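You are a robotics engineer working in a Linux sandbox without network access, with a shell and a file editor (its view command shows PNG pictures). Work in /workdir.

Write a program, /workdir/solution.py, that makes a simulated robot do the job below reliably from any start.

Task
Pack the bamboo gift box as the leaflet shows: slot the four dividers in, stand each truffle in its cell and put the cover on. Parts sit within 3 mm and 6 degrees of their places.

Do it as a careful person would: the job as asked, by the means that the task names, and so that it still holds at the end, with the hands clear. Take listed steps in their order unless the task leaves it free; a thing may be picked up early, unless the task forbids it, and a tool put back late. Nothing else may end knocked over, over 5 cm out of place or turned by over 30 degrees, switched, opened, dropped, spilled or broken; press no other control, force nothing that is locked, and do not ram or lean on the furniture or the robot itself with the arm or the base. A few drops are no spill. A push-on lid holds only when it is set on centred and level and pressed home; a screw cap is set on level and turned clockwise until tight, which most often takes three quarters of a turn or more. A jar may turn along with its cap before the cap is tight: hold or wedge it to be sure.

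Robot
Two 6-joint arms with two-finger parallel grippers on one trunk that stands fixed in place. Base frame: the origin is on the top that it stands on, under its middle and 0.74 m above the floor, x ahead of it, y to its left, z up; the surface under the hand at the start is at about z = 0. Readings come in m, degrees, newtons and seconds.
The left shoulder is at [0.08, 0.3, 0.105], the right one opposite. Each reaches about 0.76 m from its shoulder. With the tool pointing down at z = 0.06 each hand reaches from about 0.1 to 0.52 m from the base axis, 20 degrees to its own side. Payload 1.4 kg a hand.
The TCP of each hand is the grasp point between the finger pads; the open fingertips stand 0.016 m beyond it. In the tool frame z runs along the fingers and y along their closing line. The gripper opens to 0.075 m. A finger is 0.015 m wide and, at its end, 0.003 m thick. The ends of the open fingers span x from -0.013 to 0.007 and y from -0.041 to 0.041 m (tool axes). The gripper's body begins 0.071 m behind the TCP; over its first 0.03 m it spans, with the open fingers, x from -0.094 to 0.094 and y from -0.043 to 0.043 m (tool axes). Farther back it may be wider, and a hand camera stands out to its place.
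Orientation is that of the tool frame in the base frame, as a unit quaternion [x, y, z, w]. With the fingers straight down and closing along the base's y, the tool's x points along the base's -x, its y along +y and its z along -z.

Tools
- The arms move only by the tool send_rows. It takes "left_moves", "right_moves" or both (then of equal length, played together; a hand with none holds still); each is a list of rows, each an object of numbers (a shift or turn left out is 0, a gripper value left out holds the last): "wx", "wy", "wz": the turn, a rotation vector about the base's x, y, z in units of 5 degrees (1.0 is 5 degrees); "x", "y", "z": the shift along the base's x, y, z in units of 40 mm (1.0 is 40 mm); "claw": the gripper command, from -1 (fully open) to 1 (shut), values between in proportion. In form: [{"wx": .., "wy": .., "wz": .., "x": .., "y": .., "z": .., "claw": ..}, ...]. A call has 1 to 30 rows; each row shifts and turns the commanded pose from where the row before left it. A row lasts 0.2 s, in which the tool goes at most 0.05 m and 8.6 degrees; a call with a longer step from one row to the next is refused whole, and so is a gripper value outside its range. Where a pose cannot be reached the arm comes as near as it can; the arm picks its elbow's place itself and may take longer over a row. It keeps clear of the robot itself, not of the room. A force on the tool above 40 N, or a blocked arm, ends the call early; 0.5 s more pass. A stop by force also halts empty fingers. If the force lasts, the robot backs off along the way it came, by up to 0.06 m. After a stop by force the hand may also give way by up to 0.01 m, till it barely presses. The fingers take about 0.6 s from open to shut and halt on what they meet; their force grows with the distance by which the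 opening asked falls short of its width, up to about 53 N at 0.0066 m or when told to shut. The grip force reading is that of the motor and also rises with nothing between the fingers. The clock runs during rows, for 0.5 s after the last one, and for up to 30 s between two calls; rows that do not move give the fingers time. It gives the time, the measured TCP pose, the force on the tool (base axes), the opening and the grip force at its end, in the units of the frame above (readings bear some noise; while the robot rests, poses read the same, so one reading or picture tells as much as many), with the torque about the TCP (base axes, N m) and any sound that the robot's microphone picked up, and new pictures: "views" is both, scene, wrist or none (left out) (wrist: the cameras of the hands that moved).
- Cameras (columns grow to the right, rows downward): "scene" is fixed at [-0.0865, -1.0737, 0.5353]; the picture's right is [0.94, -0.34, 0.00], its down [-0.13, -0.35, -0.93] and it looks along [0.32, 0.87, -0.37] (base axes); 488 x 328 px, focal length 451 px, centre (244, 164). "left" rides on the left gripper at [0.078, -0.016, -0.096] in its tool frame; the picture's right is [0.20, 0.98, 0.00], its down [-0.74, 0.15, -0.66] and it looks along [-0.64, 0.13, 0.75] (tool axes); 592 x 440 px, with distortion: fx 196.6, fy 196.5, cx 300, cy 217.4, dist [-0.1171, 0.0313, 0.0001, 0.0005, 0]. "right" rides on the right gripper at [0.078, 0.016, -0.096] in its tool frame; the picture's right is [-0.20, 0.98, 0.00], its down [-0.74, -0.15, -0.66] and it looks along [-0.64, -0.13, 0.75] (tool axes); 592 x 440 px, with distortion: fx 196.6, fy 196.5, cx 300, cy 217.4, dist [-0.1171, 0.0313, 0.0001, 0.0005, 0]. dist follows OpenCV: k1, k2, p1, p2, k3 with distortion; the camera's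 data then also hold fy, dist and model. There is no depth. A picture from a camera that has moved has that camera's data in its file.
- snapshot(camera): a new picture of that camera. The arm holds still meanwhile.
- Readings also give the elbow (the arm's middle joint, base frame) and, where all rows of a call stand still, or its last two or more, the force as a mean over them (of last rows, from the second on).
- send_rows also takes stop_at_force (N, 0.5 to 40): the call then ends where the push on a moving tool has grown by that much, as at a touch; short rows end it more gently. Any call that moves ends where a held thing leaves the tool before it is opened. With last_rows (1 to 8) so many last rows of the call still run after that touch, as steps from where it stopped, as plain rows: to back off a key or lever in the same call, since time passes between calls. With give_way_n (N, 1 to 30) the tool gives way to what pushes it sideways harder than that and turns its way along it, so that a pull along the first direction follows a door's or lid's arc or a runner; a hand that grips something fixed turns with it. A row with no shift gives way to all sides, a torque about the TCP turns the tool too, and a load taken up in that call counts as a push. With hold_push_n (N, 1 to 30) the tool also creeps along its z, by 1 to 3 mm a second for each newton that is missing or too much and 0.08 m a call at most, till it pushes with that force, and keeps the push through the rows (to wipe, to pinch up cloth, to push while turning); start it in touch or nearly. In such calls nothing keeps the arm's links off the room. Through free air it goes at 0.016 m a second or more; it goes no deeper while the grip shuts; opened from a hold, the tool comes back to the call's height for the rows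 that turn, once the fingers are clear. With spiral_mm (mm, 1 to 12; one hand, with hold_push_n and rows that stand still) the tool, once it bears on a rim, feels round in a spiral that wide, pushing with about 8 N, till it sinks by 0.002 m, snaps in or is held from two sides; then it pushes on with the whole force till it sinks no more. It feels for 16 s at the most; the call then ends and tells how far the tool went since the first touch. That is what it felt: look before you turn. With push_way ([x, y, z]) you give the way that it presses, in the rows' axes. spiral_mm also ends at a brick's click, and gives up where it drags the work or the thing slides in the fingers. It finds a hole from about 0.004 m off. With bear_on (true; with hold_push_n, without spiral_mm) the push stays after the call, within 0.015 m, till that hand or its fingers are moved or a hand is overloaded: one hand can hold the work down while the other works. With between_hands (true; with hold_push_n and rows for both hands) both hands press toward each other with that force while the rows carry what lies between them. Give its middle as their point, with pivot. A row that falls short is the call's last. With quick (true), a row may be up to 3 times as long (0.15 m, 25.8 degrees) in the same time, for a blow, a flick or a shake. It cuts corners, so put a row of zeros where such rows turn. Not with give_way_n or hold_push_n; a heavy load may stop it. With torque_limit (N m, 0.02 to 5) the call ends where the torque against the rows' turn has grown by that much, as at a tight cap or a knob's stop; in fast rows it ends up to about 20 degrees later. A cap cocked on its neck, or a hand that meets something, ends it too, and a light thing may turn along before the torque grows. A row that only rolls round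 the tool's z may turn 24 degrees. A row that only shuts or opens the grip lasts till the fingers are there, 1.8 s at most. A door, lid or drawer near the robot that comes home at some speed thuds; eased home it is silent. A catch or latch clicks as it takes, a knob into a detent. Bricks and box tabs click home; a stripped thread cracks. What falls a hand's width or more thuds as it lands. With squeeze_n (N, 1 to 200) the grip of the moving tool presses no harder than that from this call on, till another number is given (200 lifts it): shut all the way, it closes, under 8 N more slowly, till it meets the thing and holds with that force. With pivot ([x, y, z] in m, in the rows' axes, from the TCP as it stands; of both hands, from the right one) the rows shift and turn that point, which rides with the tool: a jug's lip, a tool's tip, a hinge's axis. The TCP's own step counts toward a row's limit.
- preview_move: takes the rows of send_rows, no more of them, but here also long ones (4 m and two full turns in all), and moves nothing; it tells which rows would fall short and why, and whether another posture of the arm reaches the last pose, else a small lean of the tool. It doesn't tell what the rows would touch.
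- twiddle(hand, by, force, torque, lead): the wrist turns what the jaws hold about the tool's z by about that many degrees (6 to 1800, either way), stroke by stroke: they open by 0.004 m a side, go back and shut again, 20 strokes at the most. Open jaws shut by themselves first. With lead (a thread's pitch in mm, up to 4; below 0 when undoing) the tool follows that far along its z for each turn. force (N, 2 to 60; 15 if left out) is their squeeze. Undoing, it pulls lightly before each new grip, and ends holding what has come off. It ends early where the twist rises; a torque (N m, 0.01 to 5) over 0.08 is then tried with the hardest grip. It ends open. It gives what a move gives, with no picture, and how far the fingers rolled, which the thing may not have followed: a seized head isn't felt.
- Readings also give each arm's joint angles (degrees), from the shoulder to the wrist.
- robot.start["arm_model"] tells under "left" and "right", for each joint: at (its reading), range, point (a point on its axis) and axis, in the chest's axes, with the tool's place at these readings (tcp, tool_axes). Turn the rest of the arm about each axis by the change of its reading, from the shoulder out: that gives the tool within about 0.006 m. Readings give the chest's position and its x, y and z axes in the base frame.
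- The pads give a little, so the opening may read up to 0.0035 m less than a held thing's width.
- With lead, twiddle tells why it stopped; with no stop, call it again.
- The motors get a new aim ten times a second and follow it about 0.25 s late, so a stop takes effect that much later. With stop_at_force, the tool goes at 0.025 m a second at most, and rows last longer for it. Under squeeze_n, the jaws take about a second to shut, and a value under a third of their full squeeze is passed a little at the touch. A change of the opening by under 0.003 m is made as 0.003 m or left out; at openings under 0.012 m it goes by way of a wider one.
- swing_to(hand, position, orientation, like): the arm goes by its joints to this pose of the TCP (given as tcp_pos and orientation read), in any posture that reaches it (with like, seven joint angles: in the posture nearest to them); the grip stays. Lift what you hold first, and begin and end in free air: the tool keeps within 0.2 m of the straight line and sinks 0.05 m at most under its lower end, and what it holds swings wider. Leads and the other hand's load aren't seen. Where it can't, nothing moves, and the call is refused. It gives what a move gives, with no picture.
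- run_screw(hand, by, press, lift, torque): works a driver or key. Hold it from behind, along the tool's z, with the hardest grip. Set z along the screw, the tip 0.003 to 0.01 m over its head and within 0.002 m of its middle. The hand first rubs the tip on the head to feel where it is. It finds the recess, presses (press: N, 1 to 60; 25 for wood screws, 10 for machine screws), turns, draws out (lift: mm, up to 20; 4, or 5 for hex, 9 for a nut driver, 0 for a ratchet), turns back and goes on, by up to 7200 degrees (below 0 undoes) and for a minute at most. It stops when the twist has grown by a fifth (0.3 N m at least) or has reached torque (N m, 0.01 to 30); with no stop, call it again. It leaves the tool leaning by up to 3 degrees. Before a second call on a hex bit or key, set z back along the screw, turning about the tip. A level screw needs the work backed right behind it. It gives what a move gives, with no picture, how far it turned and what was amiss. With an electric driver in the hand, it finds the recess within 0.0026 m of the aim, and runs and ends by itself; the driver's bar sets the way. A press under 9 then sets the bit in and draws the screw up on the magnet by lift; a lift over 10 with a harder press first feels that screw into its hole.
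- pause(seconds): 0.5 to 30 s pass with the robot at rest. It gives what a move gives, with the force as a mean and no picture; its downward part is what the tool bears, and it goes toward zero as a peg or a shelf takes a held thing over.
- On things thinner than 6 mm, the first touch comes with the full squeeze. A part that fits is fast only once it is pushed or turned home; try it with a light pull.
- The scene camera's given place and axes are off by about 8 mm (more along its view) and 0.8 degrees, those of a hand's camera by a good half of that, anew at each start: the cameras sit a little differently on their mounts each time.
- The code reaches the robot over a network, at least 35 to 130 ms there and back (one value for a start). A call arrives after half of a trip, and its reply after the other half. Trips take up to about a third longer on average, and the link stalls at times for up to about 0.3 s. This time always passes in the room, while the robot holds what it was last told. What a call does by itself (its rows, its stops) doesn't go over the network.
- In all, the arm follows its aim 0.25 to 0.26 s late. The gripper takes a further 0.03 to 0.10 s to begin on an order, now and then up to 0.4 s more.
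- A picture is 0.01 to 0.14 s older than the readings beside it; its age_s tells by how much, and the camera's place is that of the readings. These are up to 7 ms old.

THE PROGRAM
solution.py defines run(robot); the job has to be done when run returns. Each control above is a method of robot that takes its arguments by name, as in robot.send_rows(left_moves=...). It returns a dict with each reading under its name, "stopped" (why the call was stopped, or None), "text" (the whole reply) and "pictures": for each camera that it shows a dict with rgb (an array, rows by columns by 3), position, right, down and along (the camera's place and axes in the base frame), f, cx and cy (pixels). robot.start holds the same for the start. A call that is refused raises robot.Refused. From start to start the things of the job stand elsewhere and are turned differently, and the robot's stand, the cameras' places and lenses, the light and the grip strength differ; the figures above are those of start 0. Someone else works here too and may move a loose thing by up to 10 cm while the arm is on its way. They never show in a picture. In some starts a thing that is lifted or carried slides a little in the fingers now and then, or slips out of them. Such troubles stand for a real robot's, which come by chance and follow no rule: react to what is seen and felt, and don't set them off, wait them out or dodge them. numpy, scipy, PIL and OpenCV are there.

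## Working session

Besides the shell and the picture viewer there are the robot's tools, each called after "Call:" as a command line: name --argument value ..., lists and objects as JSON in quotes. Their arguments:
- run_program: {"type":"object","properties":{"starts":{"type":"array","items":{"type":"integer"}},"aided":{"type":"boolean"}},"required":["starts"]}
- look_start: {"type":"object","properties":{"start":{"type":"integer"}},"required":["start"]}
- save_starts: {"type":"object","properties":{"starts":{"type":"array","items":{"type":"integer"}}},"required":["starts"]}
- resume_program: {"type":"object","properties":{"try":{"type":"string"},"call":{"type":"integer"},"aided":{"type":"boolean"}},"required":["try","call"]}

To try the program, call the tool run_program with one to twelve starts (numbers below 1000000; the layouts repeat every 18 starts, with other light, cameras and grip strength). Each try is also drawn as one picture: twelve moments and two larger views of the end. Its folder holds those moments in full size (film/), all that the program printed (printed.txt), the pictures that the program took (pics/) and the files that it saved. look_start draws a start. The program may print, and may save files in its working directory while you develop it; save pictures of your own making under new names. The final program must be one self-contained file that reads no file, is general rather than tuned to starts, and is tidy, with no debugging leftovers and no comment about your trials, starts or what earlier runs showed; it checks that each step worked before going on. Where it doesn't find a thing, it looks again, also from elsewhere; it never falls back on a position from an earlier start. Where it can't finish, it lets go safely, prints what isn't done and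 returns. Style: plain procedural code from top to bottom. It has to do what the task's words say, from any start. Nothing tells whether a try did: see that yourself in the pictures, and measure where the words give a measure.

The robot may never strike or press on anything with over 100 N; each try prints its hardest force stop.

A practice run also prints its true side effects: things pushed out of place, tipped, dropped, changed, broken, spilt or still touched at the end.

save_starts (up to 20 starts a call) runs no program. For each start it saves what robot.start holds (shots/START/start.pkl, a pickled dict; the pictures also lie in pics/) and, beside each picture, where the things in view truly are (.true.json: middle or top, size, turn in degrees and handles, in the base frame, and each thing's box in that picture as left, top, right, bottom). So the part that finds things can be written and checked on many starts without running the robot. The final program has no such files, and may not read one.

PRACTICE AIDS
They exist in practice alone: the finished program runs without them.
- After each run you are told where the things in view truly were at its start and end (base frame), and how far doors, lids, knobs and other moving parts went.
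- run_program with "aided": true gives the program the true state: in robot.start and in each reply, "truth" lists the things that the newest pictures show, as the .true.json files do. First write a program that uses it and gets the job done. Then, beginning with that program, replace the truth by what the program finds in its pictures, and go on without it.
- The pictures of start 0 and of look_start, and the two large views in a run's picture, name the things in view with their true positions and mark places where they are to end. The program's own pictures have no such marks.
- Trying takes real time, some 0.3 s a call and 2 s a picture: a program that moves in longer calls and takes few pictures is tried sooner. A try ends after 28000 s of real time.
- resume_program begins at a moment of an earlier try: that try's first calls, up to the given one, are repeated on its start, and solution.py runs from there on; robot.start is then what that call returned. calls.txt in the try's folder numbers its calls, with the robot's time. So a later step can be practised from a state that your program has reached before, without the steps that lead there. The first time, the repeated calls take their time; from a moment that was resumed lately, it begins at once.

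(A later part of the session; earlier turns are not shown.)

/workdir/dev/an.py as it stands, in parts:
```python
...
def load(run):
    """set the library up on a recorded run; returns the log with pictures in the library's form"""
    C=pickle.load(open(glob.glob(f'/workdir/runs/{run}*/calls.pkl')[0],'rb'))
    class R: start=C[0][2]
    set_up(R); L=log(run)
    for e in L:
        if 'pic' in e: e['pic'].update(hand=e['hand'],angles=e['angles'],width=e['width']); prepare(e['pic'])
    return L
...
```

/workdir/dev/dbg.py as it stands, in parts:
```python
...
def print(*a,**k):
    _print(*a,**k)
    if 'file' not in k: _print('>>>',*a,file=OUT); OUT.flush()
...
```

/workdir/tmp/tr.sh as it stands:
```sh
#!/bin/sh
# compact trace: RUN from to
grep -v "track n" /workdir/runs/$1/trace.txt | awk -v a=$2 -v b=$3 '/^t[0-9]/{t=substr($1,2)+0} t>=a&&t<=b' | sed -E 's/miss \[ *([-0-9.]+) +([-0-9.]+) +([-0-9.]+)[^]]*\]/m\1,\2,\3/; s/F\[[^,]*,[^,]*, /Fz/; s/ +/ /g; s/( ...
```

Call:
run_program --starts '[0,1,7,8]' --aided true

```text
start 0: the program ran to its end; ended at 1272 s after 1219 calls; force stops 0; side effects: cb dark2 broken; picture: runs/025_start0/film.png
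truly, at the start (base frame, m): bamboo gift box middle [0.339, 0.043, 0.013], turned -87.0 degrees; notched divider middle [0.166, 0.251, 0.021], turned -73.0 degrees; notched divider middle [0.2, 0.262, 0.021], turned -73.0 degrees; notched divider middle [0.234, 0.273, 0.021], turned -73.0 degrees; notched divider middle [0.269, 0.283, 0.021], turned -73.0 degrees; dark chocolate truffle middle [0.204, -0.243, 0.017], turned -31.0 degrees; dark chocolate truffle middle [0.464, -0.185, 0.014], turned 113.0 degrees; dark chocolate truffle middle [0.234, -0.354, 0.014], turned -91.0 degrees; dark chocolate truffle middle [0.335, -0.145, 0.02], turned 39.0 degrees; white chocolate truffle middle [0.479, 0.048, 0.014], turned 141.0 degrees; white chocolate truffle middle [0.128, 0.104, 0.014], turned 115.0 degrees; white chocolate truffle middle [0.465, -0.251, 0.014], turned -39.0 degrees; white chocolate truffle middle [0.491, -0.315, 0.014], turned 110.0 degrees; pink chocolate truffle middle [0.075, -0.068, 0.014], turned -19.0 degrees; clear box cover middle [0.594, 0.335, 0.03], turned 100.0 degrees; slate board middle [0.315, -0.168, 0.003], turned -95.0 degrees
truly, at the end (base frame, m): bamboo gift box middle [0.34, 0.043, 0.013], turned -87.0 degrees; notched divider middle [0.341, 0.018, 0.017], turned 3.0 degrees; notched divider middle [0.338, 0.067, 0.017], turned 3.0 degrees; notched divider middle [0.364, 0.045, 0.017], turned -87.0 degrees; notched divider middle [0.315, 0.041, 0.017], turned -87.0 degrees; dark chocolate truffle middle [0.292, -0.008, 0.022], turned -78.0 degrees; dark chocolate truffle middle [0.392, -0.004, 0.022], turned 27.0 degrees; dark chocolate truffle middle [0.172, 0.089, 0.01], turned 52.0 degrees; dark chocolate truffle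 middle [0.288, 0.089, 0.022], turned 177.0 degrees; white chocolate truffle middle [0.388, 0.046, 0.022], turned 124.0 degrees; white chocolate truffle middle [0.338, 0.092, 0.022], turned -167.0 degrees; white chocolate truffle middle [0.299, 0.041, 0.022], turned -95.0 degrees; white chocolate truffle middle [0.342, -0.006, 0.022], turned -70.0 degrees; pink chocolate truffle middle [0.155, 0.0, 0.014], turned -69.0 degrees; clear box cover middle [0.594, 0.335, 0.03], turned 100.0 degrees; divider stand middle [0.221, 0.269, 0.01], turned -74.0 degrees
Trouble: the truffle has slipped out of the fingers
Trouble: there is no way to take the pink truffle
Trouble: the truffle has slipped out of the fingers
GAVE UP there was too much trouble
done 4 7 False

start 1: the program ran to its end; ended at 894 s after 920 calls; force stops 0; side effects: none; picture: runs/025_start1/film.png
truly, at the start (base frame, m): bamboo gift box middle [0.219, -0.056, 0.013], turned -92.0 degrees; notched divider middle [0.155, 0.186, 0.021], turned -95.0 degrees; notched divider middle [0.191, 0.183, 0.021], turned -95.0 degrees; notched divider middle [0.227, 0.179, 0.021], turned -95.0 degrees; notched divider middle [0.262, 0.176, 0.021], turned -95.0 degrees; dark chocolate truffle middle [0.171, -0.232, 0.014], turned -12.0 degrees; dark chocolate truffle middle [0.376, -0.084, 0.014], turned 92.0 degrees; dark chocolate truffle middle [0.462, -0.107, 0.014], turned 56.0 degrees; white chocolate truffle middle [0.399, 0.003, 0.014], turned -58.0 degrees; white chocolate truffle middle [0.397, -0.223, 0.02], turned -114.0 degrees; white chocolate truffle middle [0.432, -0.416, 0.014], turned -113.0 degrees; white chocolate truffle middle [0.491, -0.244, 0.014], turned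 83.0 degrees; pink chocolate truffle middle [0.362, -0.301, 0.02], turned -130.0 degrees; clear box cover middle [0.496, 0.253, 0.03], turned 103.0 degrees; slate board middle [0.333, -0.27, 0.003], turned -90.0 degrees; divider stand middle [0.209, 0.181, 0.01], turned -95.0 degrees
truly, at the end (base frame, m): bamboo gift box middle [0.22, -0.06, 0.013], turned -94.0 degrees; notched divider middle [0.21, -0.082, 0.026], turned -4.0 degrees; notched divider middle [0.198, 0.185, 0.021], turned -93.0 degrees; notched divider middle [0.231, 0.175, 0.021], turned -93.0 degrees; notched divider middle [0.267, 0.176, 0.021], turned -93.0 degrees; dark chocolate truffle middle [0.148, -0.404, 0.014], turned 137.0 degrees; dark chocolate truffle middle [0.171, -0.232, 0.014], turned -12.0 degrees; dark chocolate truffle middle [0.462, -0.107, 0.014], turned 56.0 degrees; white chocolate truffle middle [0.399, 0.003, 0.014], turned -58.0 degrees; white chocolate truffle middle [0.397, -0.223, 0.02], turned -114.0 degrees; white chocolate truffle middle [0.432, -0.416, 0.014], turned -113.0 degrees; white chocolate truffle middle [0.491, -0.244, 0.014], turned 83.0 degrees; pink chocolate truffle middle [0.362, -0.301, 0.02], turned -130.0 degrees; clear box cover middle [0.496, 0.253, 0.03], turned 103.0 degrees; divider stand middle [0.213, 0.176, 0.01], turned -93.0 degrees; slate board middle [0.333, -0.27, 0.003], turned -90.0 degrees
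Trying again, as the divider doesn't go down into its slots
Trying again, as the divider doesn't go down into its slots
Trying again, as the divider doesn't go down into its slots
Trouble: the divider doesn't go down into its slots
Trying again, as the divider doesn't go down into its slots
Trying again, as the divider doesn't go down into its slots
Trying again, as the divider doesn't go down into its slots
Trouble: the divider doesn't go down into its slots
Trying again, as the divider doesn't go down into its slots
Trying again, as the divider doesn't go down into its slots
Trying again, as the divider doesn't go down into its slots
Trouble: the divider doesn't go down into its slots
Trying again, as the divider doesn't go down into its slots
Trying again, as the divider doesn't go down into its slots
Trying again, as the divider doesn't go down into its slots
Trouble: the divider doesn't go down into its slots
Trying again, as the divider doesn't go down into its slots
Trying again, as the divider doesn't go down into its slots
Trying again, as the divider doesn't go down into its slots
Trouble: the divider doesn't go down into its slots
Trouble: the left hand has no proper hold of the divider
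GAVE UP there was too much trouble
done 1 0 False

start 7: the program ran to its end; ended at 1377 s after 1059 calls; force stops 1, the hardest at 43 N; side effects: none; picture: runs/025_start7/film.png
truly, at the start (base frame, m): bamboo gift box middle [0.237, 0.145, 0.013], turned -91.0 degrees; notched divider middle [0.189, 0.39, 0.021], turned -115.0 degrees; notched divider middle [0.222, 0.374, 0.021], turned -115.0 degrees; notched divider middle [0.254, 0.359, 0.021], turned -115.0 degrees; notched divider middle [0.287, 0.344, 0.021], turned -115.0 degrees; dark chocolate truffle middle [0.412, 0.046, 0.014], turned -88.0 degrees; dark chocolate truffle middle [0.1, -0.081, 0.014], turned 89.0 degrees; dark chocolate truffle middle [0.405, -0.183, 0.014], turned 153.0 degrees; dark chocolate truffle middle [0.395, -0.129, 0.014], turned -151.0 degrees; white chocolate truffle middle [0.301, -0.168, 0.02], turned -12.0 degrees; white chocolate truffle middle [0.266, 0.012, 0.014], turned -44.0 degrees; white chocolate truffle middle [0.362, 0.137, 0.014], turned 58.0 degrees; white chocolate truffle middle [0.336, -0.045, 0.02], turned 162.0 degrees; pink chocolate truffle middle [0.223, -0.199, 0.02], turned -158.0 degrees; clear box cover middle [0.459, 0.386, 0.03], turned 156.0 degrees; divider stand middle [0.238, 0.367, 0.01], turned -115.0 degrees
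truly, at the end (base frame, m): bamboo gift box middle [0.236, 0.145, 0.013], turned -91.0 degrees; notched divider middle [0.236, 0.12, 0.017], turned 179.0 degrees; notched divider middle [0.237, 0.17, 0.017], turned 179.0 degrees; notched divider middle [0.261, 0.145, 0.017], turned 89.0 degrees; notched divider middle [0.212, 0.145, 0.017], turned 89.0 degrees; dark chocolate truffle middle [0.38, 0.009, 0.013], turned -48.0 degrees; dark chocolate truffle middle [0.189, 0.194, 0.022], turned -152.0 degrees; dark chocolate truffle middle [0.187, 0.098, 0.022], turned 135.0 degrees; dark chocolate truffle middle [0.285, 0.095, 0.022], turned 116.0 degrees; white chocolate truffle middle [0.301, -0.169, 0.02], turned -12.0 degrees; white chocolate truffle middle [0.188, 0.146, 0.022], turned -45.0 degrees; white chocolate truffle middle [0.285, 0.143, 0.022], turned 117.0 degrees; white chocolate truffle middle [0.236, 0.096, 0.022], turned 116.0 degrees; pink chocolate truffle middle [0.236, 0.145, 0.022], turned -16.0 degrees; clear box cover middle [0.45, 0.448, 0.03], turned 172.0 degrees; slate board middle [0.242, -0.116, 0.003], turned -94.0 degrees
Trouble: a white truffle isn't where it was
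Trouble: a white truffle isn't where it was
Trouble: there is no way to take the dark truffle
Trouble: a white truffle isn't where it was
Trouble: the left arm was stopped on its way
Trouble: there is no way to take the white truffle
Trouble: there is no way to take the dark truffle
Trouble: there is no way to take the dark truffle
Trouble: a white truffle isn't where it was
GAVE UP there was too much trouble
done 4 7 False

start 8: the program ran to its end; ended at 1684 s after 1434 calls; force stops 1, the hardest at 40 N; side effects: cb dark2 broken; cb white1 broken; cb pink0 broken; picture: runs/025_start8/film.png
truly, at the start (base frame, m): bamboo gift box middle [0.324, 0.184, 0.013], turned -93.0 degrees; notched divider middle [0.193, 0.364, 0.021], turned -80.0 degrees; notched divider middle [0.264, 0.377, 0.021], turned -80.0 degrees; notched divider middle [0.299, 0.383, 0.021], turned -80.0 degrees; dark chocolate truffle middle [0.23, -0.032, 0.017], turned -6.0 degrees; dark chocolate truffle middle [0.453, 0.286, 0.014], turned 138.0 degrees; dark chocolate truffle middle [0.493, 0.136, 0.014], turned 154.0 degrees; dark chocolate truffle middle [0.375, -0.234, 0.014], turned -136.0 degrees; white chocolate truffle middle [0.153, 0.128, 0.014], turned 34.0 degrees; white chocolate truffle middle [0.18, 0.051, 0.014], turned -129.0 degrees; white chocolate truffle middle [0.497, -0.072, 0.014], turned -101.0 degrees; white chocolate truffle middle [0.186, -0.131, 0.014], turned -164.0 degrees; pink chocolate truffle middle [0.318, -0.141, 0.02], turned -21.0 degrees; clear box cover middle [0.513, 0.432, 0.03], turned -12.0 degrees; divider stand middle [0.246, 0.373, 0.01], turned -80.0 degrees; slate board middle [0.334, -0.079, 0.003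], turned -93.0 degrees
truly, at the end (base frame, m): bamboo gift box middle [0.329, 0.181, 0.013], turned -90.0 degrees; notched divider middle [0.329, 0.206, 0.017], turned 180.0 degrees; notched divider middle [0.328, 0.157, 0.017], turned 180.0 degrees; notched divider middle [0.304, 0.181, 0.017], turned 90.0 degrees; notched divider middle [0.353, 0.181, 0.017], turned 90.0 degrees; dark chocolate truffle middle [0.378, 0.132, 0.022], turned 141.0 degrees; dark chocolate truffle middle [0.28, 0.23, 0.022], turned 138.0 degrees; dark chocolate truffle middle [0.494, 0.136, 0.014], turned 154.0 degrees; dark chocolate truffle middle [0.281, 0.132, 0.022], turned 105.0 degrees; white chocolate truffle middle [0.278, 0.182, 0.022], turned 94.0 degrees; white chocolate truffle middle [0.18, 0.051, 0.014], turned -129.0 degrees; white chocolate truffle middle [0.497, -0.072, 0.014], turned -101.0 degrees; white chocolate truffle middle [0.329, 0.133, 0.022], turned 17.0 degrees; pink chocolate truffle middle [0.329, 0.181, 0.021], turned 104.0 degrees; clear box cover middle [0.513, 0.432, 0.03], turned -12.0 degrees; divider stand middle [0.248, 0.374, 0.01], turned -79.0 degrees
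Trouble: the right hand has no proper hold of the truffle
Trouble: the left hand doesn't get to a truffle
Trouble: the truffle has slipped out of the fingers
Trouble: the truffle has slipped out of the fingers
Trouble: there is no way to take the white truffle
Trouble: the truffle has slipped out of the fingers
Trouble: there is no way to take the pink truffle
GAVE UP there was too much trouble
done 4 5 False
```

```bash
cd /workdir; cat runs/025_start0/trace.txt | grep -E ">>>|grip|in_cell \(|dot_off" | sed -E 's/ +/ /g' | cut -c1-130 | sed -n 13,140p
```

```text
t244.6 c224 grip right 41 -> 41.1 force 0.2
t251.7 c233 grip right 23 -> 23.5 force 11.9
>>> Trouble: the truffle has slipped out of the fingers
t263.1 c244 grip right 41 -> 40.8 force 0.1
t328.0 c281 grip right 41 -> 40.8 force 0.2
t336.9 c292 grip right 23 -> 25.2 force 2.1
 dot_off (0, -1) pic111 [-0.2 -0. ] true [-0.6 -0. 0. ] tilt 0
t363.1 c317 grip right 31 -> 30.9 force 0.1
 in_cell (0, -1) pic112 off 0.3 [-0.3 -0. 0. ] true [-0.6 -0. 0. ] tilt 0
 in_cell (0, -1) pic113 off 0.3 [-0.3 -0. 0. ] true [-0.6 -0. 0. ] tilt 0
t370.3 c325 grip right 41 -> 41.1 force 0.0
t380.2 c337 grip right 23 -> 25.5 force 1.6
 dot_off (-1, 0) pic124 [2. 0.5] true [-0. 0.6 2. ] tilt 1
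 dot_off (-1, 0) pic129 [1.3 1.6] true [-1. 1.6 2. ] tilt 1
 dot_off (-1, 0) pic131 [-1.9 0.6] true [-2. 0.7 0. ] tilt 0
 dot_off (-1, 0) pic134 [ 1. -0.1] true [-0. 0.6 1. ] tilt 0
t424.1 c390 grip right 31 -> 31.3 force 0.1
 in_cell (-1, 0) pic135 off 0.2 [0.1 0.1 0. ] true [-0. 0.6 0. ] tilt 0
 in_cell (-1, 0) pic136 off 0.3 [ 0.2 0.2 -0. ] true [-0. 0.6 0. ] tilt 0
t434.7 c398 grip right 41 -> 41.5 force 0.0
t442.2 c419 grip right 41 -> 41.5 force 0.1
t448.1 c431 grip right 41 -> 41.5 force 0.2
t455.0 c440 grip right 23 -> 26.2 force 4.6
 dot_off (-1, -1) pic148 [1.2 3.7] true [2.4 1.4 2. ] tilt 12
 dot_off (-1, -1) pic151 [ 1.4 -0. ] true [ 2.3 -1.6 3. ] tilt 11
 dot_off (-1, -1) pic154 [-0.2 -0.5] true [ 1.3 -1.6 2. ] tilt 8
t484.0 c474 grip right 31 -> 30.6 force 0.1
 in_cell (-1, -1) pic155 off 1.6 [ 1.2 -1.2 0. ] true [ 1.3 -1.6 0. ] tilt 0
 in_cell (-1, -1) pic156 off 2.1 [ 1.5 -1.5 -0. ] true [ 1.3 -1.6 0. ] tilt 0
t489.9 c482 grip right 31 -> 30.6 force 0.1
t497.6 c493 grip right 23 -> 24.5 force 4.0
 dot_off (-1, -1) pic169 [4.4 0.7] true [2.4 1.4 3. ] tilt 0
 dot_off (-1, -1) pic175 [-3.1 1.2] true [-2.5 1.6 0. ] tilt 0
 dot_off (-1, -1) pic181 [3.6 1.5] true [2.5 2.4 3. ] tilt 1
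 dot_off (-1, -1) pic185 [-1.8 0.7] true [-1.6 0.6 0. ] tilt 1
t562.8 c575 grip right 31 -> 30.6 force 0.0
 in_cell (-1, -1) pic186 off 1.9 [-1.7 0.7 -0. ] true [-0.6 0.5 0. ] tilt 0
 in_cell (-1, -1) pic187 off 1.2 [-1.1 0.5 -0. ] true [-0.6 0.5 0. ] tilt 0
t570.2 c583 grip right 41 -> 40.5 force 0.1
t584.2 c601 grip right 23 -> 25.2 force 2.8
 dot_off (1, -1) pic199 [-1.6 1.1] true [-1.4 1.4 1. ] tilt 7
 dot_off (1, -1) pic202 [0.6 1.2] true [0.5 0.3 1. ] tilt 5
 dot_off (1, -1) pic205 [1.1 1.2] true [1.5 0.3 1. ] tilt 3
 dot_off (1, -1) pic211 [1.3 0.8] true [ 1.5 -0.7 1. ] tilt 3
t634.9 c659 grip right 31 -> 30.9 force 0.0
 in_cell (1, -1) pic212 off 1.3 [0.6 1.2 0. ] true [0.5 0.3 0. ] tilt 0
 in_cell (1, -1) pic213 off 0.9 [0.5 0.8 0. ] true [0.5 0.3 0. ] tilt 0
t644.3 c667 grip right 41 -> 41.1 force 0.0
t652.3 c677 grip right 23 -> 24.1 force 6.6
 dot_off (-1, 1) pic225 [-0.6 -0.2] true [-0.5 -0.3 0. ] tilt 0
t686.8 c712 grip right 31 -> 31.3 force 0.0
 in_cell (-1, 1) pic226 off 0.9 [-0.9 -0.1 -0. ] true [-0.5 -0.3 0. ] tilt 0
 in_cell (-1, 1) pic227 off 0.7 [-0.7 -0.1 -0. ] true [-0.5 -0.3 0. ] tilt 0
t694.5 c720 grip right 41 -> 41.1 force 0.1
t703.4 c731 grip right 23 -> 25.5 force 1.3
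t718.4 c742 grip right 41 -> 41.5 force 0.0
t732.4 c750 grip left 41 -> 41.1 force 0.0
t744.9 c758 grip right 41 -> 41.5 force 0.2
t751.3 c767 grip right 23 -> 24.1 force 3.8
t760.0 c777 grip right 41 -> 41.1 force 0.0
t773.1 c785 grip left 41 -> 41.1 force 0.1
t780.3 c794 grip left 23 -> 23.8 force 6.8
t792.3 c804 grip left 41 -> 40.8 force 0.1
t800.5 c811 grip left 41 -> 40.8 force 0.1
t807.9 c818 grip left 41 -> 40.8 force 0.1
t815.5 c828 grip left 23 -> 23.8 force 5.9
t824.6 c838 grip left 41 -> 40.8 force 0.1
t833.1 c845 grip left 41 -> 40.8 force 0.1
t840.4 c852 grip left 41 -> 40.8 force 0.0
t847.3 c861 grip left 23 -> 25.2 force 2.7
t856.6 c871 grip left 41 -> 41.1 force 0.0
t865.0 c878 grip left 41 -> 41.1 force 0.0
t872.6 c885 grip left 41 -> 41.1 force 0.0
t880.5 c895 grip left 23 -> 25.5 force 1.1
t888.8 c905 grip left 41 -> 40.5 force 0.0
t897.2 c912 grip left 41 -> 40.5 force 0.1
>>> Trouble: there is no way to take the pink truffle
t963.8 c951 grip left 41 -> 40.5 force 0.0
t972.6 c962 grip left 23 -> 25.2 force 2.1
t982.7 c972 grip left 41 -> 41.1 force 0.1
t989.0 c979 grip left 41 -> 41.1 force 0.1
t998.1 c990 grip left 23 -> 25.5 force 2.4
 dot_off (1, 0) pic304 [ 0.8 -0.2] true [1.1 0.4 1. ] tilt 0
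t1015.1 c1006 grip left 31 -> 31.3 force 0.0
 in_cell (1, 0) pic305 off 1.1 [-0.8 0.8 0. ] true [-0.9 0.5 0. ] tilt 0
 in_cell (1, 0) pic306 off 0.9 [-0.7 0.5 -0. ] true [-0.9 0.5 0. ] tilt 0
t1022.9 c1014 grip left 41 -> 41.5 force 0.0
t1030.8 c1024 grip left 23 -> 23.8 force 6.1
 dot_off (0, 1) pic314 [0.8 0.2] true [0.6 0. 0. ] tilt 0
t1046.5 c1038 grip left 31 -> 30.9 force 0.1
 in_cell (0, 1) pic315 off 0.8 [0.6 0.6 0. ] true [0.6 0. 0. ] tilt 0
 in_cell (0, 1) pic316 off 1.0 [ 0.7 0.6 -0. ] true [0.6 0. 0. ] tilt 0
t1057.7 c1050 grip right 41 -> 41.1 force 0.0
t1078.5 c1078 grip right 23 -> 22.8 force 2.7
t1090.2 c1088 grip right 41 -> 40.8 force 0.0
t1104.7 c1096 grip left 41 -> 40.8 force 0.0
t1112.1 c1103 grip left 41 -> 40.8 force 0.0
t1133.1 c1112 grip right 41 -> 40.8 force 0.1
t1147.3 c1120 grip left 41 -> 40.8 force 0.1
t1161.7 c1128 grip right 41 -> 40.8 force 0.0
t1171.3 c1140 grip right 23 -> 29.2 force 1.1
>>> Trouble: the truffle has slipped out of the fingers
t1179.1 c1147 grip right 41 -> 40.8 force 0.1
t1235.9 c1183 grip right 41 -> 40.8 force 0.1
t1247.4 c1191 grip right 41 -> 40.8 force 0.1
t1259.1 c1205 grip right 23 -> 24.1 force 5.8
t1270.8 c1217 grip right 41 -> 41.1 force 0.0
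>>> GAVE UP there was too much trouble
>>> done 4 7 False
```

```bash
cd /workdir; tmp/tr.sh 025_start0 238 264; python - <<'E'
import pickle
for run in ('025_start0','025_start7','025_start8'):
    C=pickle.load(open(f'runs/{run}/calls.pkl','rb'))
    for i,(n,k,r) in enumerate(C):
        if n=='send_rows' and k.get('squeeze_n')==2:
            h='left' if 'left_moves' in k else 'right'
            nxt=[c[2] for c in C[i+1:i+14] if c[0]=='send_rows'][:6]
            print(run[-1],i,h[0],'%.1f'%(37.5*(1-k[h+'_moves'][0]['claw'])),' '.join('%.1f/%.1f'%(x[h+'_grip_width']*1e3,x[h+'_gripper_force']) for x in [r]+nxt), [x['stopped'] for x in [r]+nxt if x['stopped']], [x['text'][x['text'].find('sound'):][:50] for x in [r]+nxt if 'sound' in x['text']])
E
```

```text
t241.6 c220 park x1 to [220.8 491.5 120. ] m-0.,-0.8,0.7 Fz1.2] w15.3 
t243.6 c223 travel x1 to [ 230.1 -353.7 96.5] m0.5,-2.4,0.2 Fz0.8] w75.1 
t244.6 c224 grip right 41 -> 41.1 force 0.2
t245.9 c225 pick_truffle x1 to [ 230.1 -353.7 73.5] m-0.5,-0.9,-1.2 Fz0.8] w41.1 
 see_again dark pic79 [ 232.6 -357.6 14. ] d[ 1.1 -3.5 0. ] tilt 0 s2.05
t247.8 c229 pick_truffle x1 to [ 231.2 -357.2 61.5] m-0.3,-0.4,0.3 Fz0.8] w41.1 
 see_again dark pic80 [ 233.3 -358.9 14. ] d[ 0.6 -1.2 0. ] tilt 0 s2.05
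t249.7 c231 pick_truffle x1 to [ 231.8 -358.5 26.5] m-0.1,0.6,0.7 Fz1.2] w41.1 
 see_again dark pic81 [ 232.7 -359. 14. ] d[-0.6 -0.2 0. ] tilt 0 s1.96
t251.7 c233 grip right 23 -> 23.5 force 11.9
t252.8 c235 pick_truffle x1 to [ 231.2 -359.1 61.3] m0.8,0.4,-33.3 Fz0.2] w22.8 stopped in row 1 (right hand): the held 
t254.4 c236 rise x1 to [ 231.9 -359.6 90. ] m-0.1,-0.2,0.2 Fz-2.3] w22.8 
t258.0 c237 travel x1 to [291.4 -10.6 90. ] m0.2,0.3,2.6 Fz0.8] w22.8 
t260.5 c240 close_in x2 to [291.6 -11. 65.1] m-0.7,1.3,-2.1 Fz0.7] w22.8 
t261.8 c242 close_in x1 to [291.9 -11.2 65.1] m-0.1,0.9,-1. Fz-2.0] w22.8 
>>> Trouble: the truffle has slipped out of the fingers
t263.1 c244 grip right 41 -> 40.8 force 0.1
0 233 r 23.3 23.5/11.9 22.8/0.0 22.8/0.1 22.8/0.0 22.8/0.0 22.8/0.0 22.8/0.0 ['stopped in row 1 (right hand): the held thing left the tool; the commanded pose is now the measured one'] []
0 292 r 23.3 25.2/2.1 25.2/2.2 25.2/2.1 25.2/1.3 25.2/1.7 25.2/1.4 25.2/1.7 [] []
0 337 r 23.3 25.5/1.6 25.5/1.8 25.5/1.4 25.5/1.6 25.5/1.5 25.5/1.6 25.5/2.0 [] []
0 440 r 23.3 26.2/4.6 26.2/3.3 26.2/3.2 26.2/3.5 26.2/3.4 26.2/3.6 26.2/3.9 [] []
0 493 r 23.3 24.5/4.0 24.5/3.8 24.5/4.2 24.5/4.4 24.5/4.3 24.5/4.5 24.5/4.2 [] []
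0 601 r 23.3 25.2/2.8 25.2/2.5 25.2/2.5 25.2/2.8 25.2/2.8 25.2/3.0 25.2/2.7 [] []
0 677 r 23.3 24.1/6.6 24.1/5.5 24.1/6.0 24.1/6.0 24.1/5.7 24.1/5.9 24.1/5.8 [] []
0 731 r 23.3 25.5/1.3 25.5/2.5 25.5/1.7 25.5/1.6 25.5/1.2 25.5/1.5 25.5/1.2 [] []
0 767 r 23.3 24.1/3.8 24.1/4.0 24.1/3.9 24.1/3.7 24.1/4.2 24.1/3.6 41.1/0.0 [] []
0 794 l 23.3 23.8/6.8 23.8/6.5 23.8/7.0 23.8/6.7 23.8/6.7 23.8/6.5 40.8/0.1 [] []
0 828 l 23.3 23.8/5.9 23.8/6.0 23.8/5.9 23.8/6.0 23.8/6.3 23.8/6.3 40.8/0.1 [] []
0 861 l 23.3 25.2/2.7 25.2/2.3 25.2/2.7 25.2/2.1 25.2/2.3 25.2/2.5 41.1/0.0 [] []
0 895 l 23.3 25.5/1.1 25.5/1.1 25.5/1.3 25.5/1.8 25.5/1.5 25.5/1.6 40.5/0.0 [] []
0 962 l 23.3 25.2/2.1 25.2/2.4 25.2/2.0 25.2/2.3 25.2/2.6 25.2/2.3 41.1/0.1 [] []
0 990 l 23.3 25.5/2.4 25.5/2.6 25.5/2.0 25.5/1.9 25.5/2.5 25.5/2.3 25.5/2.4 [] []
0 1024 l 23.3 23.8/6.1 23.8/5.5 23.8/4.9 23.8/5.2 23.8/5.5 23.8/5.6 23.8/5.2 ['stopped in row 2 (left hand): the held thing left the tool; the commanded pose is now the measured one'] []
0 1078 r 23.3 22.8/2.7 22.8/2.9 22.8/2.3 22.8/2.5 22.8/2.7 22.8/2.1 40.8/0.0 [] []
0 1140 r 23.3 29.2/1.1 21.8/0.1 21.8/0.2 21.8/0.1 40.8/0.1 40.8/0.0 40.8/0.0 ['stopped in row 4 (right hand): the held thing left the tool; the commanded pose is now the measured one'] []
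0 1205 r 23.3 24.1/5.8 24.1/6.4 24.1/6.2 24.1/6.0 24.1/6.0 24.1/6.1 24.1/5.5 [] []
7 178 r 23.3 22.8/8.9 22.8/8.9 22.8/9.2 22.8/9.3 22.8/8.6 22.8/9.0 22.8/8.8 ['stopped in row 1 (right hand): the held thing left the tool; the commanded pose is now the measured one'] []
7 282 l 23.3 24.5/1.2 24.5/1.6 24.5/1.4 24.5/1.6 24.5/2.1 24.5/2.1 24.5/2.2 [] []
7 314 r 23.3 25.2/1.9 25.2/1.2 25.2/1.7 24.2/3.9 24.2/3.8 24.2/4.1 24.2/4.0 [] []
7 408 r 23.3 25.4/1.8 25.4/1.5 25.4/1.4 25.4/2.1 25.4/1.6 25.4/1.8 25.4/1.9 [] []
7 460 l 23.3 25.7/1.1 25.9/1.5 25.9/0.6 25.9/1.0 25.9/1.0 25.9/1.2 25.9/1.0 [] []
7 499 r 23.3 24.5/4.1 24.5/4.5 24.5/4.2 24.5/4.1 24.5/3.9 24.5/3.8 24.5/4.1 [] []
7 634 l 23.3 24.5/4.4 24.5/3.7 24.5/4.0 24.5/4.6 24.5/3.9 24.5/3.7 24.5/4.0 [] []
7 665 l 23.3 23.8/6.2 23.8/5.7 23.8/6.5 23.8/6.1 23.8/5.8 23.8/5.8 23.8/6.2 [] []
7 706 l 23.3 25.2/2.9 25.2/2.2 25.2/2.1 25.2/2.0 25.2/2.9 25.2/2.3 41.0/0.0 [] []
7 772 l 23.3 25.4/1.4 25.4/1.7 25.4/1.6 25.4/1.8 25.4/2.0 25.4/1.6 25.4/1.8 [] []
7 926 r 23.3 25.7/1.7 25.7/1.5 25.7/1.5 25.7/1.7 25.7/1.3 25.7/1.7 40.8/0.0 [] []
8 257 r 23.3 28.6/2.4 24.7/4.3 24.7/3.8 24.7/4.0 24.7/3.8 24.7/4.0 24.7/3.3 [] []
8 334 l 23.3 25.2/1.7 25.2/1.7 25.2/1.7 25.2/2.0 25.2/1.2 25.2/1.9 25.2/1.3 [] []
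8 394 l 23.3 24.7/1.9 24.7/2.2 24.7/2.4 24.7/2.2 24.7/2.5 24.7/2.4 24.7/2.5 [] []
8 427 l 23.3 23.8/5.2 23.8/5.5 23.8/4.9 23.8/5.0 23.8/5.1 23.8/5.0 23.8/4.9 [] []
8 465 l 23.3 24.2/2.6 24.5/3.0 24.5/3.2 24.5/3.1 24.5/2.6 24.5/2.8 24.5/2.7 [] []
8 516 r 23.3 38.6/5.6 38.4/4.4 41.3/0.2 41.5/0.1 41.5/0.0 41.5/0.1 41.5/0.1 [] []
8 574 l 23.3 26.2/3.7 26.2/3.9 26.2/3.6 26.2/3.7 26.2/3.9 26.2/3.5 26.2/3.8 [] []
8 774 l 23.3 25.4/1.4 25.4/1.4 25.4/1.7 25.4/1.5 25.4/1.5 25.4/1.6 25.4/1.1 [] []
8 832 l 23.3 23.5/10.3 23.8/0.1 23.8/0.1 23.8/0.0 23.8/0.0 23.8/0.0 23.8/0.0 ['stopped in row 1 (left hand): the held thing left the tool; the commanded pose is now the measured one'] []
8 905 l 23.3 24.5/4.0 24.5/4.1 24.5/3.6 24.5/4.2 24.5/3.6 24.5/3.7 24.5/4.2 [] []
8 950 l 23.3 23.5/11.0 23.0/0.0 23.0/0.0 23.0/0.1 23.0/0.1 23.0/0.1 23.0/0.1 ['stopped in row 1 (left hand): the held thing left the tool; the commanded pose is now the measured one'] []
8 1081 l 23.3 24.0/4.8 24.0/4.3 24.0/3.9 24.0/4.6 24.0/3.9 24.0/4.3 24.0/4.7 [] []
8 1152 r 23.3 23.8/5.3 23.8/5.6 23.8/5.8 23.8/6.5 23.8/6.2 23.8/5.6 23.8/6.1 [] []
8 1229 r 23.3 24.2/11.5 23.8/0.1 23.8/0.1 23.8/0.2 40.8/0.1 40.8/0.1 40.8/0.1 ['stopped in row 1 (right hand): the held thing left the tool; the commanded pose is now the measured one'] []
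8 1290 l 23.3 24.0/4.0 24.0/4.5 24.0/4.1 24.0/4.3 24.0/4.7 24.0/4.3 24.0/4.3 [] []
8 1351 l 23.3 22.1/0.1 19.7/2.6 19.7/2.8 19.7/3.4 19.7/3.6 19.7/3.2 19.7/2.9 [] []
8 1352 l 21.0 19.7/2.6 19.7/2.8 19.7/3.4 19.7/3.6 19.7/3.2 19.7/2.9 19.7/3.0 [] []
8 1410 l 23.3 23.5/0.1 19.9/2.1 19.9/2.8 19.9/2.1 19.9/2.1 19.9/1.3 19.9/1.9 [] []
8 1411 l 21.0 19.9/2.1 19.9/2.8 19.9/2.1 19.9/2.1 19.9/1.3 19.9/1.9 19.9/2.1 [] []
```

```bash
cd /workdir; ls runs | tail -22 | tr '\n' ' '; ls dev; for r in runs/02[1-3]*; do echo $r; head -c 1500 $r/printed.txt; done
```

```text
011_start2 012_start2 013_start2 013_start3 013_start4 014_start4 015_start4 016_start4 017_start4 018_start4 019_start4 020_start4 021_start4 022_start3 023_start4 024_start0 024_start1 024_start7 025_start0 025_start1 025_start7 025_start8 aid.py
an.py
build.py
dbg.py
e1.py
e2.py
e3.py
e4.py
e5.py
e6.py
e7.py
e8.py
e9.py
explib.py
geo.py
kin.py
mk
mock.py
mont.py
p
plan_test.py
track.py
runs/021_start4
60 25.6/1.8* 24.8/2.9 25.6/2.6 24.8/3.5 24.8/4.1 25.2/2.5 24.8/3.1 25.2/2.3 25.6/1.8 24.5/5.2 25.2/2.9 25.6/1.9* 24.8/3.0* 24.8/3.4* 24.8/5.4* 24.5/5.3* 24.5/5.2* 24.5/5.1* 24.8/3.0* 24.8/3.5* 24.5/4.0* 24.8/2.6* 24.8/4.0* 24.5/4.8* 24.5/4.5* 24.5/5.0* 24.8/2.8* 25.6/2.3* 24.8/2.8* 24.8/3.8* 24.5/4.6* 24.5/5.0* 24.8/2.3* 24.5/3.7* 24.5/4.0* 24.8/3.1* 24.5/3.4* 24.5/4.2* 24.8/2.5* 24.8/1.5* 24.5/2.8* 24.8/1.7* 25.2/1.2* 24.5/2.9* 24.5/3.6* 24.8/2.2* 24.5/3.9* 23.8/6.4* 24.5/3.0* 24.1/4.0* 24.5/2.3* 24.8/0.8* 24.5/2.9* 24.8/1.9* 24.5/3.4* 24.8/2.5* 24.5/3.4* 23.0/18.5* 25.2/0.9* 24.5/2.6*
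runs/022_start3
runs/023_start4
130 25.6/1.8 24.8/2.9 25.6/2.6 24.8/3.5 24.8/4.0 24.5/4.5 25.2/2.8 24.8/3.8 25.2/2.5 25.6/1.3 25.2/2.9 24.8/3.5 24.8/4.6 25.2/2.7 24.8/3.3 24.8/4.4 24.5/5.3 25.2/3.6 24.8/3.9 24.5/5.1 24.5/4.9 25.2/3.2 24.8/3.2 24.5/4.4 24.5/4.9 24.5/5.3 24.5/4.7 24.5/4.7 24.8/3.2 24.8/3.9 24.5/4.5 24.5/5.3 25.2/2.5 25.6/2.0 25.6/1.1 24.5/4.6 24.5/5.0 25.2/3.0 24.8/3.6 24.5/4.8 24.5/4.7 24.5/4.5 24.5/5.8 25.6/1.4 24.5/4.5 24.5/4.8 24.5/4.8 24.5/5.5 25.2/3.5 24.8/3.6 25.2/3.1 24.8/4.1 25.2/2.3 25.6/2.0 24.5/5.2 24.5/4.5 24.5/5.4 24.5/5.1 25.6/0.7 25.2/2.2 24.8/3.6 24.8/4.3 24.5/5.1 24.5/4.8 24.5/5.0 24.5/5.3 24.5/5.5 25.6/2.1 24.5/4.9 25.2/3.0 24.8/4.2 24.8/4.1 25.2/2.5 24.8/3.6 24.5/4.4 24.5/4.9 24.5/5.2 24.5/4.8 25.6/1.2 25.2/2.6 24.8/3.9 24.5/4.5 24.5/5.3 24.5/5.6 24.8/3.0 24.8/3.9 25.2/2.5 24.8/3.1 25.2/2.7 25.6/1.9 24.8/2.8 24.8/4.3 24.5/3.9 24.5/5.1 24.8/2.5 24.8/3.7 24.5/4.4 24.5/4.7 25.6/0.8 24.5/4.5 25.6/1.0 25.2/2.1 24.8/2.8 24.5/4.4 24.5/4.1 24.8/2.7 25.2/1.6 24.8/2.8 25.2/2.5 24.8/2.9 24.5/4.1 24.5/4.5 24.8/2.3 24.5/3.5 24.5/3.6 24.8/2.7 24.5/3.5 24.5/4.0 24.8/2.9 25.2/1.9 24.8/2.9 24.5/3.7 25.6/0.8 24.5/3.6 25.6/0.8 25.6/0.8 24.8/1.5 24.5/3.4 23.8/6.4 24.5/3.4
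```

```bash
cd /workdir; tmp/tr.sh 025_start0 380 425; echo; tmp/tr.sh 025_start0 497 545
```

```text
t380.2 c337 grip right 23 -> 25.5 force 1.6
t381.9 c339 pick_truffle x1 to [ 466.3 -257. 61.2] m-1.3,-0.6,-0.9 Fz-2.5] w25.5 
t383.2 c340 rise x1 to [ 465.1 -257.8 90. ] m-0.5,0.6,0.3 Fz-2.7] w25.5 
t385.9 c341 travel x1 to [290.4 37.5 90. ] m-3.,0.6,-0.5 Fz0.7] w25.5 
t388.4 c344 close_in x2 to [290.2 38.4 65. ] m0.1,0.5,-1.6 Fz-1.3] w25.5 
t391.2 c347 close_in x2 to [290.3 37.6 39. ] m0.2,0.6,0.8 Fz-1.6] w25.5 
t393.4 c350 close_in x2 to [290.4 37.1 39. ] m0.2,0.2,0.9 Fz-0.9] w25.5 
t395.6 c353 close_in x2 to [290.2 36.9 39. ] m0.1,-0.4,-0.9 Fz0.6] w25.5 
t398.8 c357 close_in x3 to [289.5 37.5 39. ] m-0.3,-0.,-0.9 Fz-1.0] w25.5 
t400.4 c359 set_in_cell x1 to [289.1 38. 33.5] m1.,-0.8,1.3 Fz0.2] w25.5 
 dot_off (-1, 0) pic124 [2. 0.5] true [-0. 0.6 2. ] tilt 1
t402.6 c362 close_in x2 to [288.2 38.9 39. ] m-0.2,0.,-0.1 Fz-0.7] w25.5 
t403.8 c364 close_in x1 to [288.7 38.9 39. ] m0.1,-0.4,0.6 Fz-1.4] w25.5 
t408.0 c369 close_in x4 to [288.9 38.6 39. ] m-0.,-0.,0.3 Fz-1.4] w25.5 
t411.1 c373 close_in x3 to [289.3 38.3 39. ] m-0.1,-0.5,0.3 Fz0.9] w25.5 
t412.8 c375 set_in_cell x1 to [289.3 38.4 33.5] m0.9,-1.3,1.8 Fz0.9] w25.5 
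 dot_off (-1, 0) pic129 [1.3 1.6] true [-1. 1.6 2. ] tilt 1
t415.0 c378 close_in x2 to [289.1 38.4 39. ] m0.5,0.5,0. Fz-0.9] w25.5 
t416.6 c380 set_in_cell x1 to [289.6 38.4 33.5] m0.,0.6,-1.2 Fz2.3] w25.5 
 dot_off (-1, 0) pic131 [-1.9 0.6] true [-2. 0.7 0. ] tilt 0
t420.0 c384 close_in x3 to [291.8 37.9 39. ] m0.4,-0.6,0.1 Fz1.4] w25.5 
t421.5 c386 close_in x1 to [292. 37.5 39. ] m-0.1,0.3,-0.9 Fz1.3] w25.5 
t423.1 c388 set_in_cell x1 to [292.1 37.4 33.5] m-0.2,-0.1,-0.6 Fz1.0] w25.5 
 dot_off (-1, 0) pic134 [ 1. -0.1] true [-0. 0.6 1. ] tilt 0
t424.1 c390 grip right 31 -> 31.3 force 0.1
 see_in_cell white pic135 [291.5 37.4 22. ] d[0.1 0.1 0. ] tilt 0 s1.63
 in_cell (-1, 0) pic135 off 0.2 [0.1 0.1 0. ] true [-0. 0.6 0. ] tilt 0

t497.6 c493 grip right 23 -> 24.5 force 4.0
t499.0 c495 pick_truffle x1 to [292.4 -13.9 62.3] m-1.1,1.1,-2.3 Fz-2.2] w24.5 
t500.2 c496 rise x1 to [291.3 -15. 90. ] m-0.1,0.6,0.6 Fz-2.1] w24.5 
t501.2 c497 travel x1 to [291.8 -11.6 90. ] m1.6,-0.8,1.3 Fz0.6] w24.5 
t502.7 c499 close_in x1 to [291.6 -10.8 65. ] m-0.7,-0.9,0.9 Fz1.6] w24.5 
t504.0 c501 close_in x1 to [291.8 -10.6 65. ] m-0.3,0.5,-0.3 Fz-0.7] w24.5 
t505.3 c503 close_in x1 to [292.2 -11.3 65. ] m0.3,-0.6,-0.7 Fz0.8] w24.5 
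t507.4 c505 close_in x1 to [292.6 -11.8 39. ] m-0.6,-0.3,0.2 Fz1.6] w24.5 
t512.6 c511 close_in x5 to [292.9 -11.9 39. ] m-0.,-0.1,-0.8 Fz0.1] w24.5 
t513.9 c513 close_in x1 to [292.9 -12.1 39. ] m-0.2,0.4,-0.9 Fz-1.0] w24.5 
t516.1 c516 close_in x2 to [292.9 -12.5 39. ] m-0.6,0.1,-0.8 Fz-2.3] w24.5 
t517.8 c518 set_in_cell x1 to [293. -12.4 33.5] m1.2,-1.4,3.3 Fz0.8] w24.5 
 dot_off (-1, -1) pic169 [4.4 0.7] true [2.4 1.4 3. ] tilt 0
t520.0 c521 close_in x2 to [290. -11.7 39. ] m-0.2,-0.1,-0.3 Fz-1.1] w24.5 
t525.1 c527 close_in x5 to [289.1 -10.9 39. ] m0.4,-0.,0.4 Fz0.0] w24.5 
t526.4 c529 close_in x1 to [289.1 -10.8 39. ] m0.3,-0.5,0.7 Fz-0.4] w24.5 
t528.6 c532 close_in x2 to [289.1 -11. 39. ] m0.5,-0.2,0.7 Fz1.2] w24.5 
t530.9 c535 close_in x2 to [289.2 -11.4 39. ] m0.1,-0.4,-0.2 Fz0.5] w24.5 
t532.5 c537 set_in_cell x1 to [289.7 -11.7 33.5] m-0.5,-0.4,0.7 Fz5.0] w24.5 
 dot_off (-1, -1) pic175 [-3.1 1.2] true [-2.5 1.6 0. ] tilt 0
t534.7 c540 close_in x2 to [292.7 -12.1 39. ] m0.6,-0.3,0.2 Fz0.1] w24.5 
t540.0 c546 close_in x5 to [292.7 -12.3 39. ] m-0.9,0.8,-1.8 Fz-0.8] w24.5 
t541.2 c548 close_in x1 to [292.5 -11.9 39. ] m0.,0.6,0.2 Fz-0.7] w24.5 
t542.5 c550 close_in x1 to [292.2 -11.9 39. ] m-0.5,-0.3,-1. Fz-0.2] w24.5 
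```

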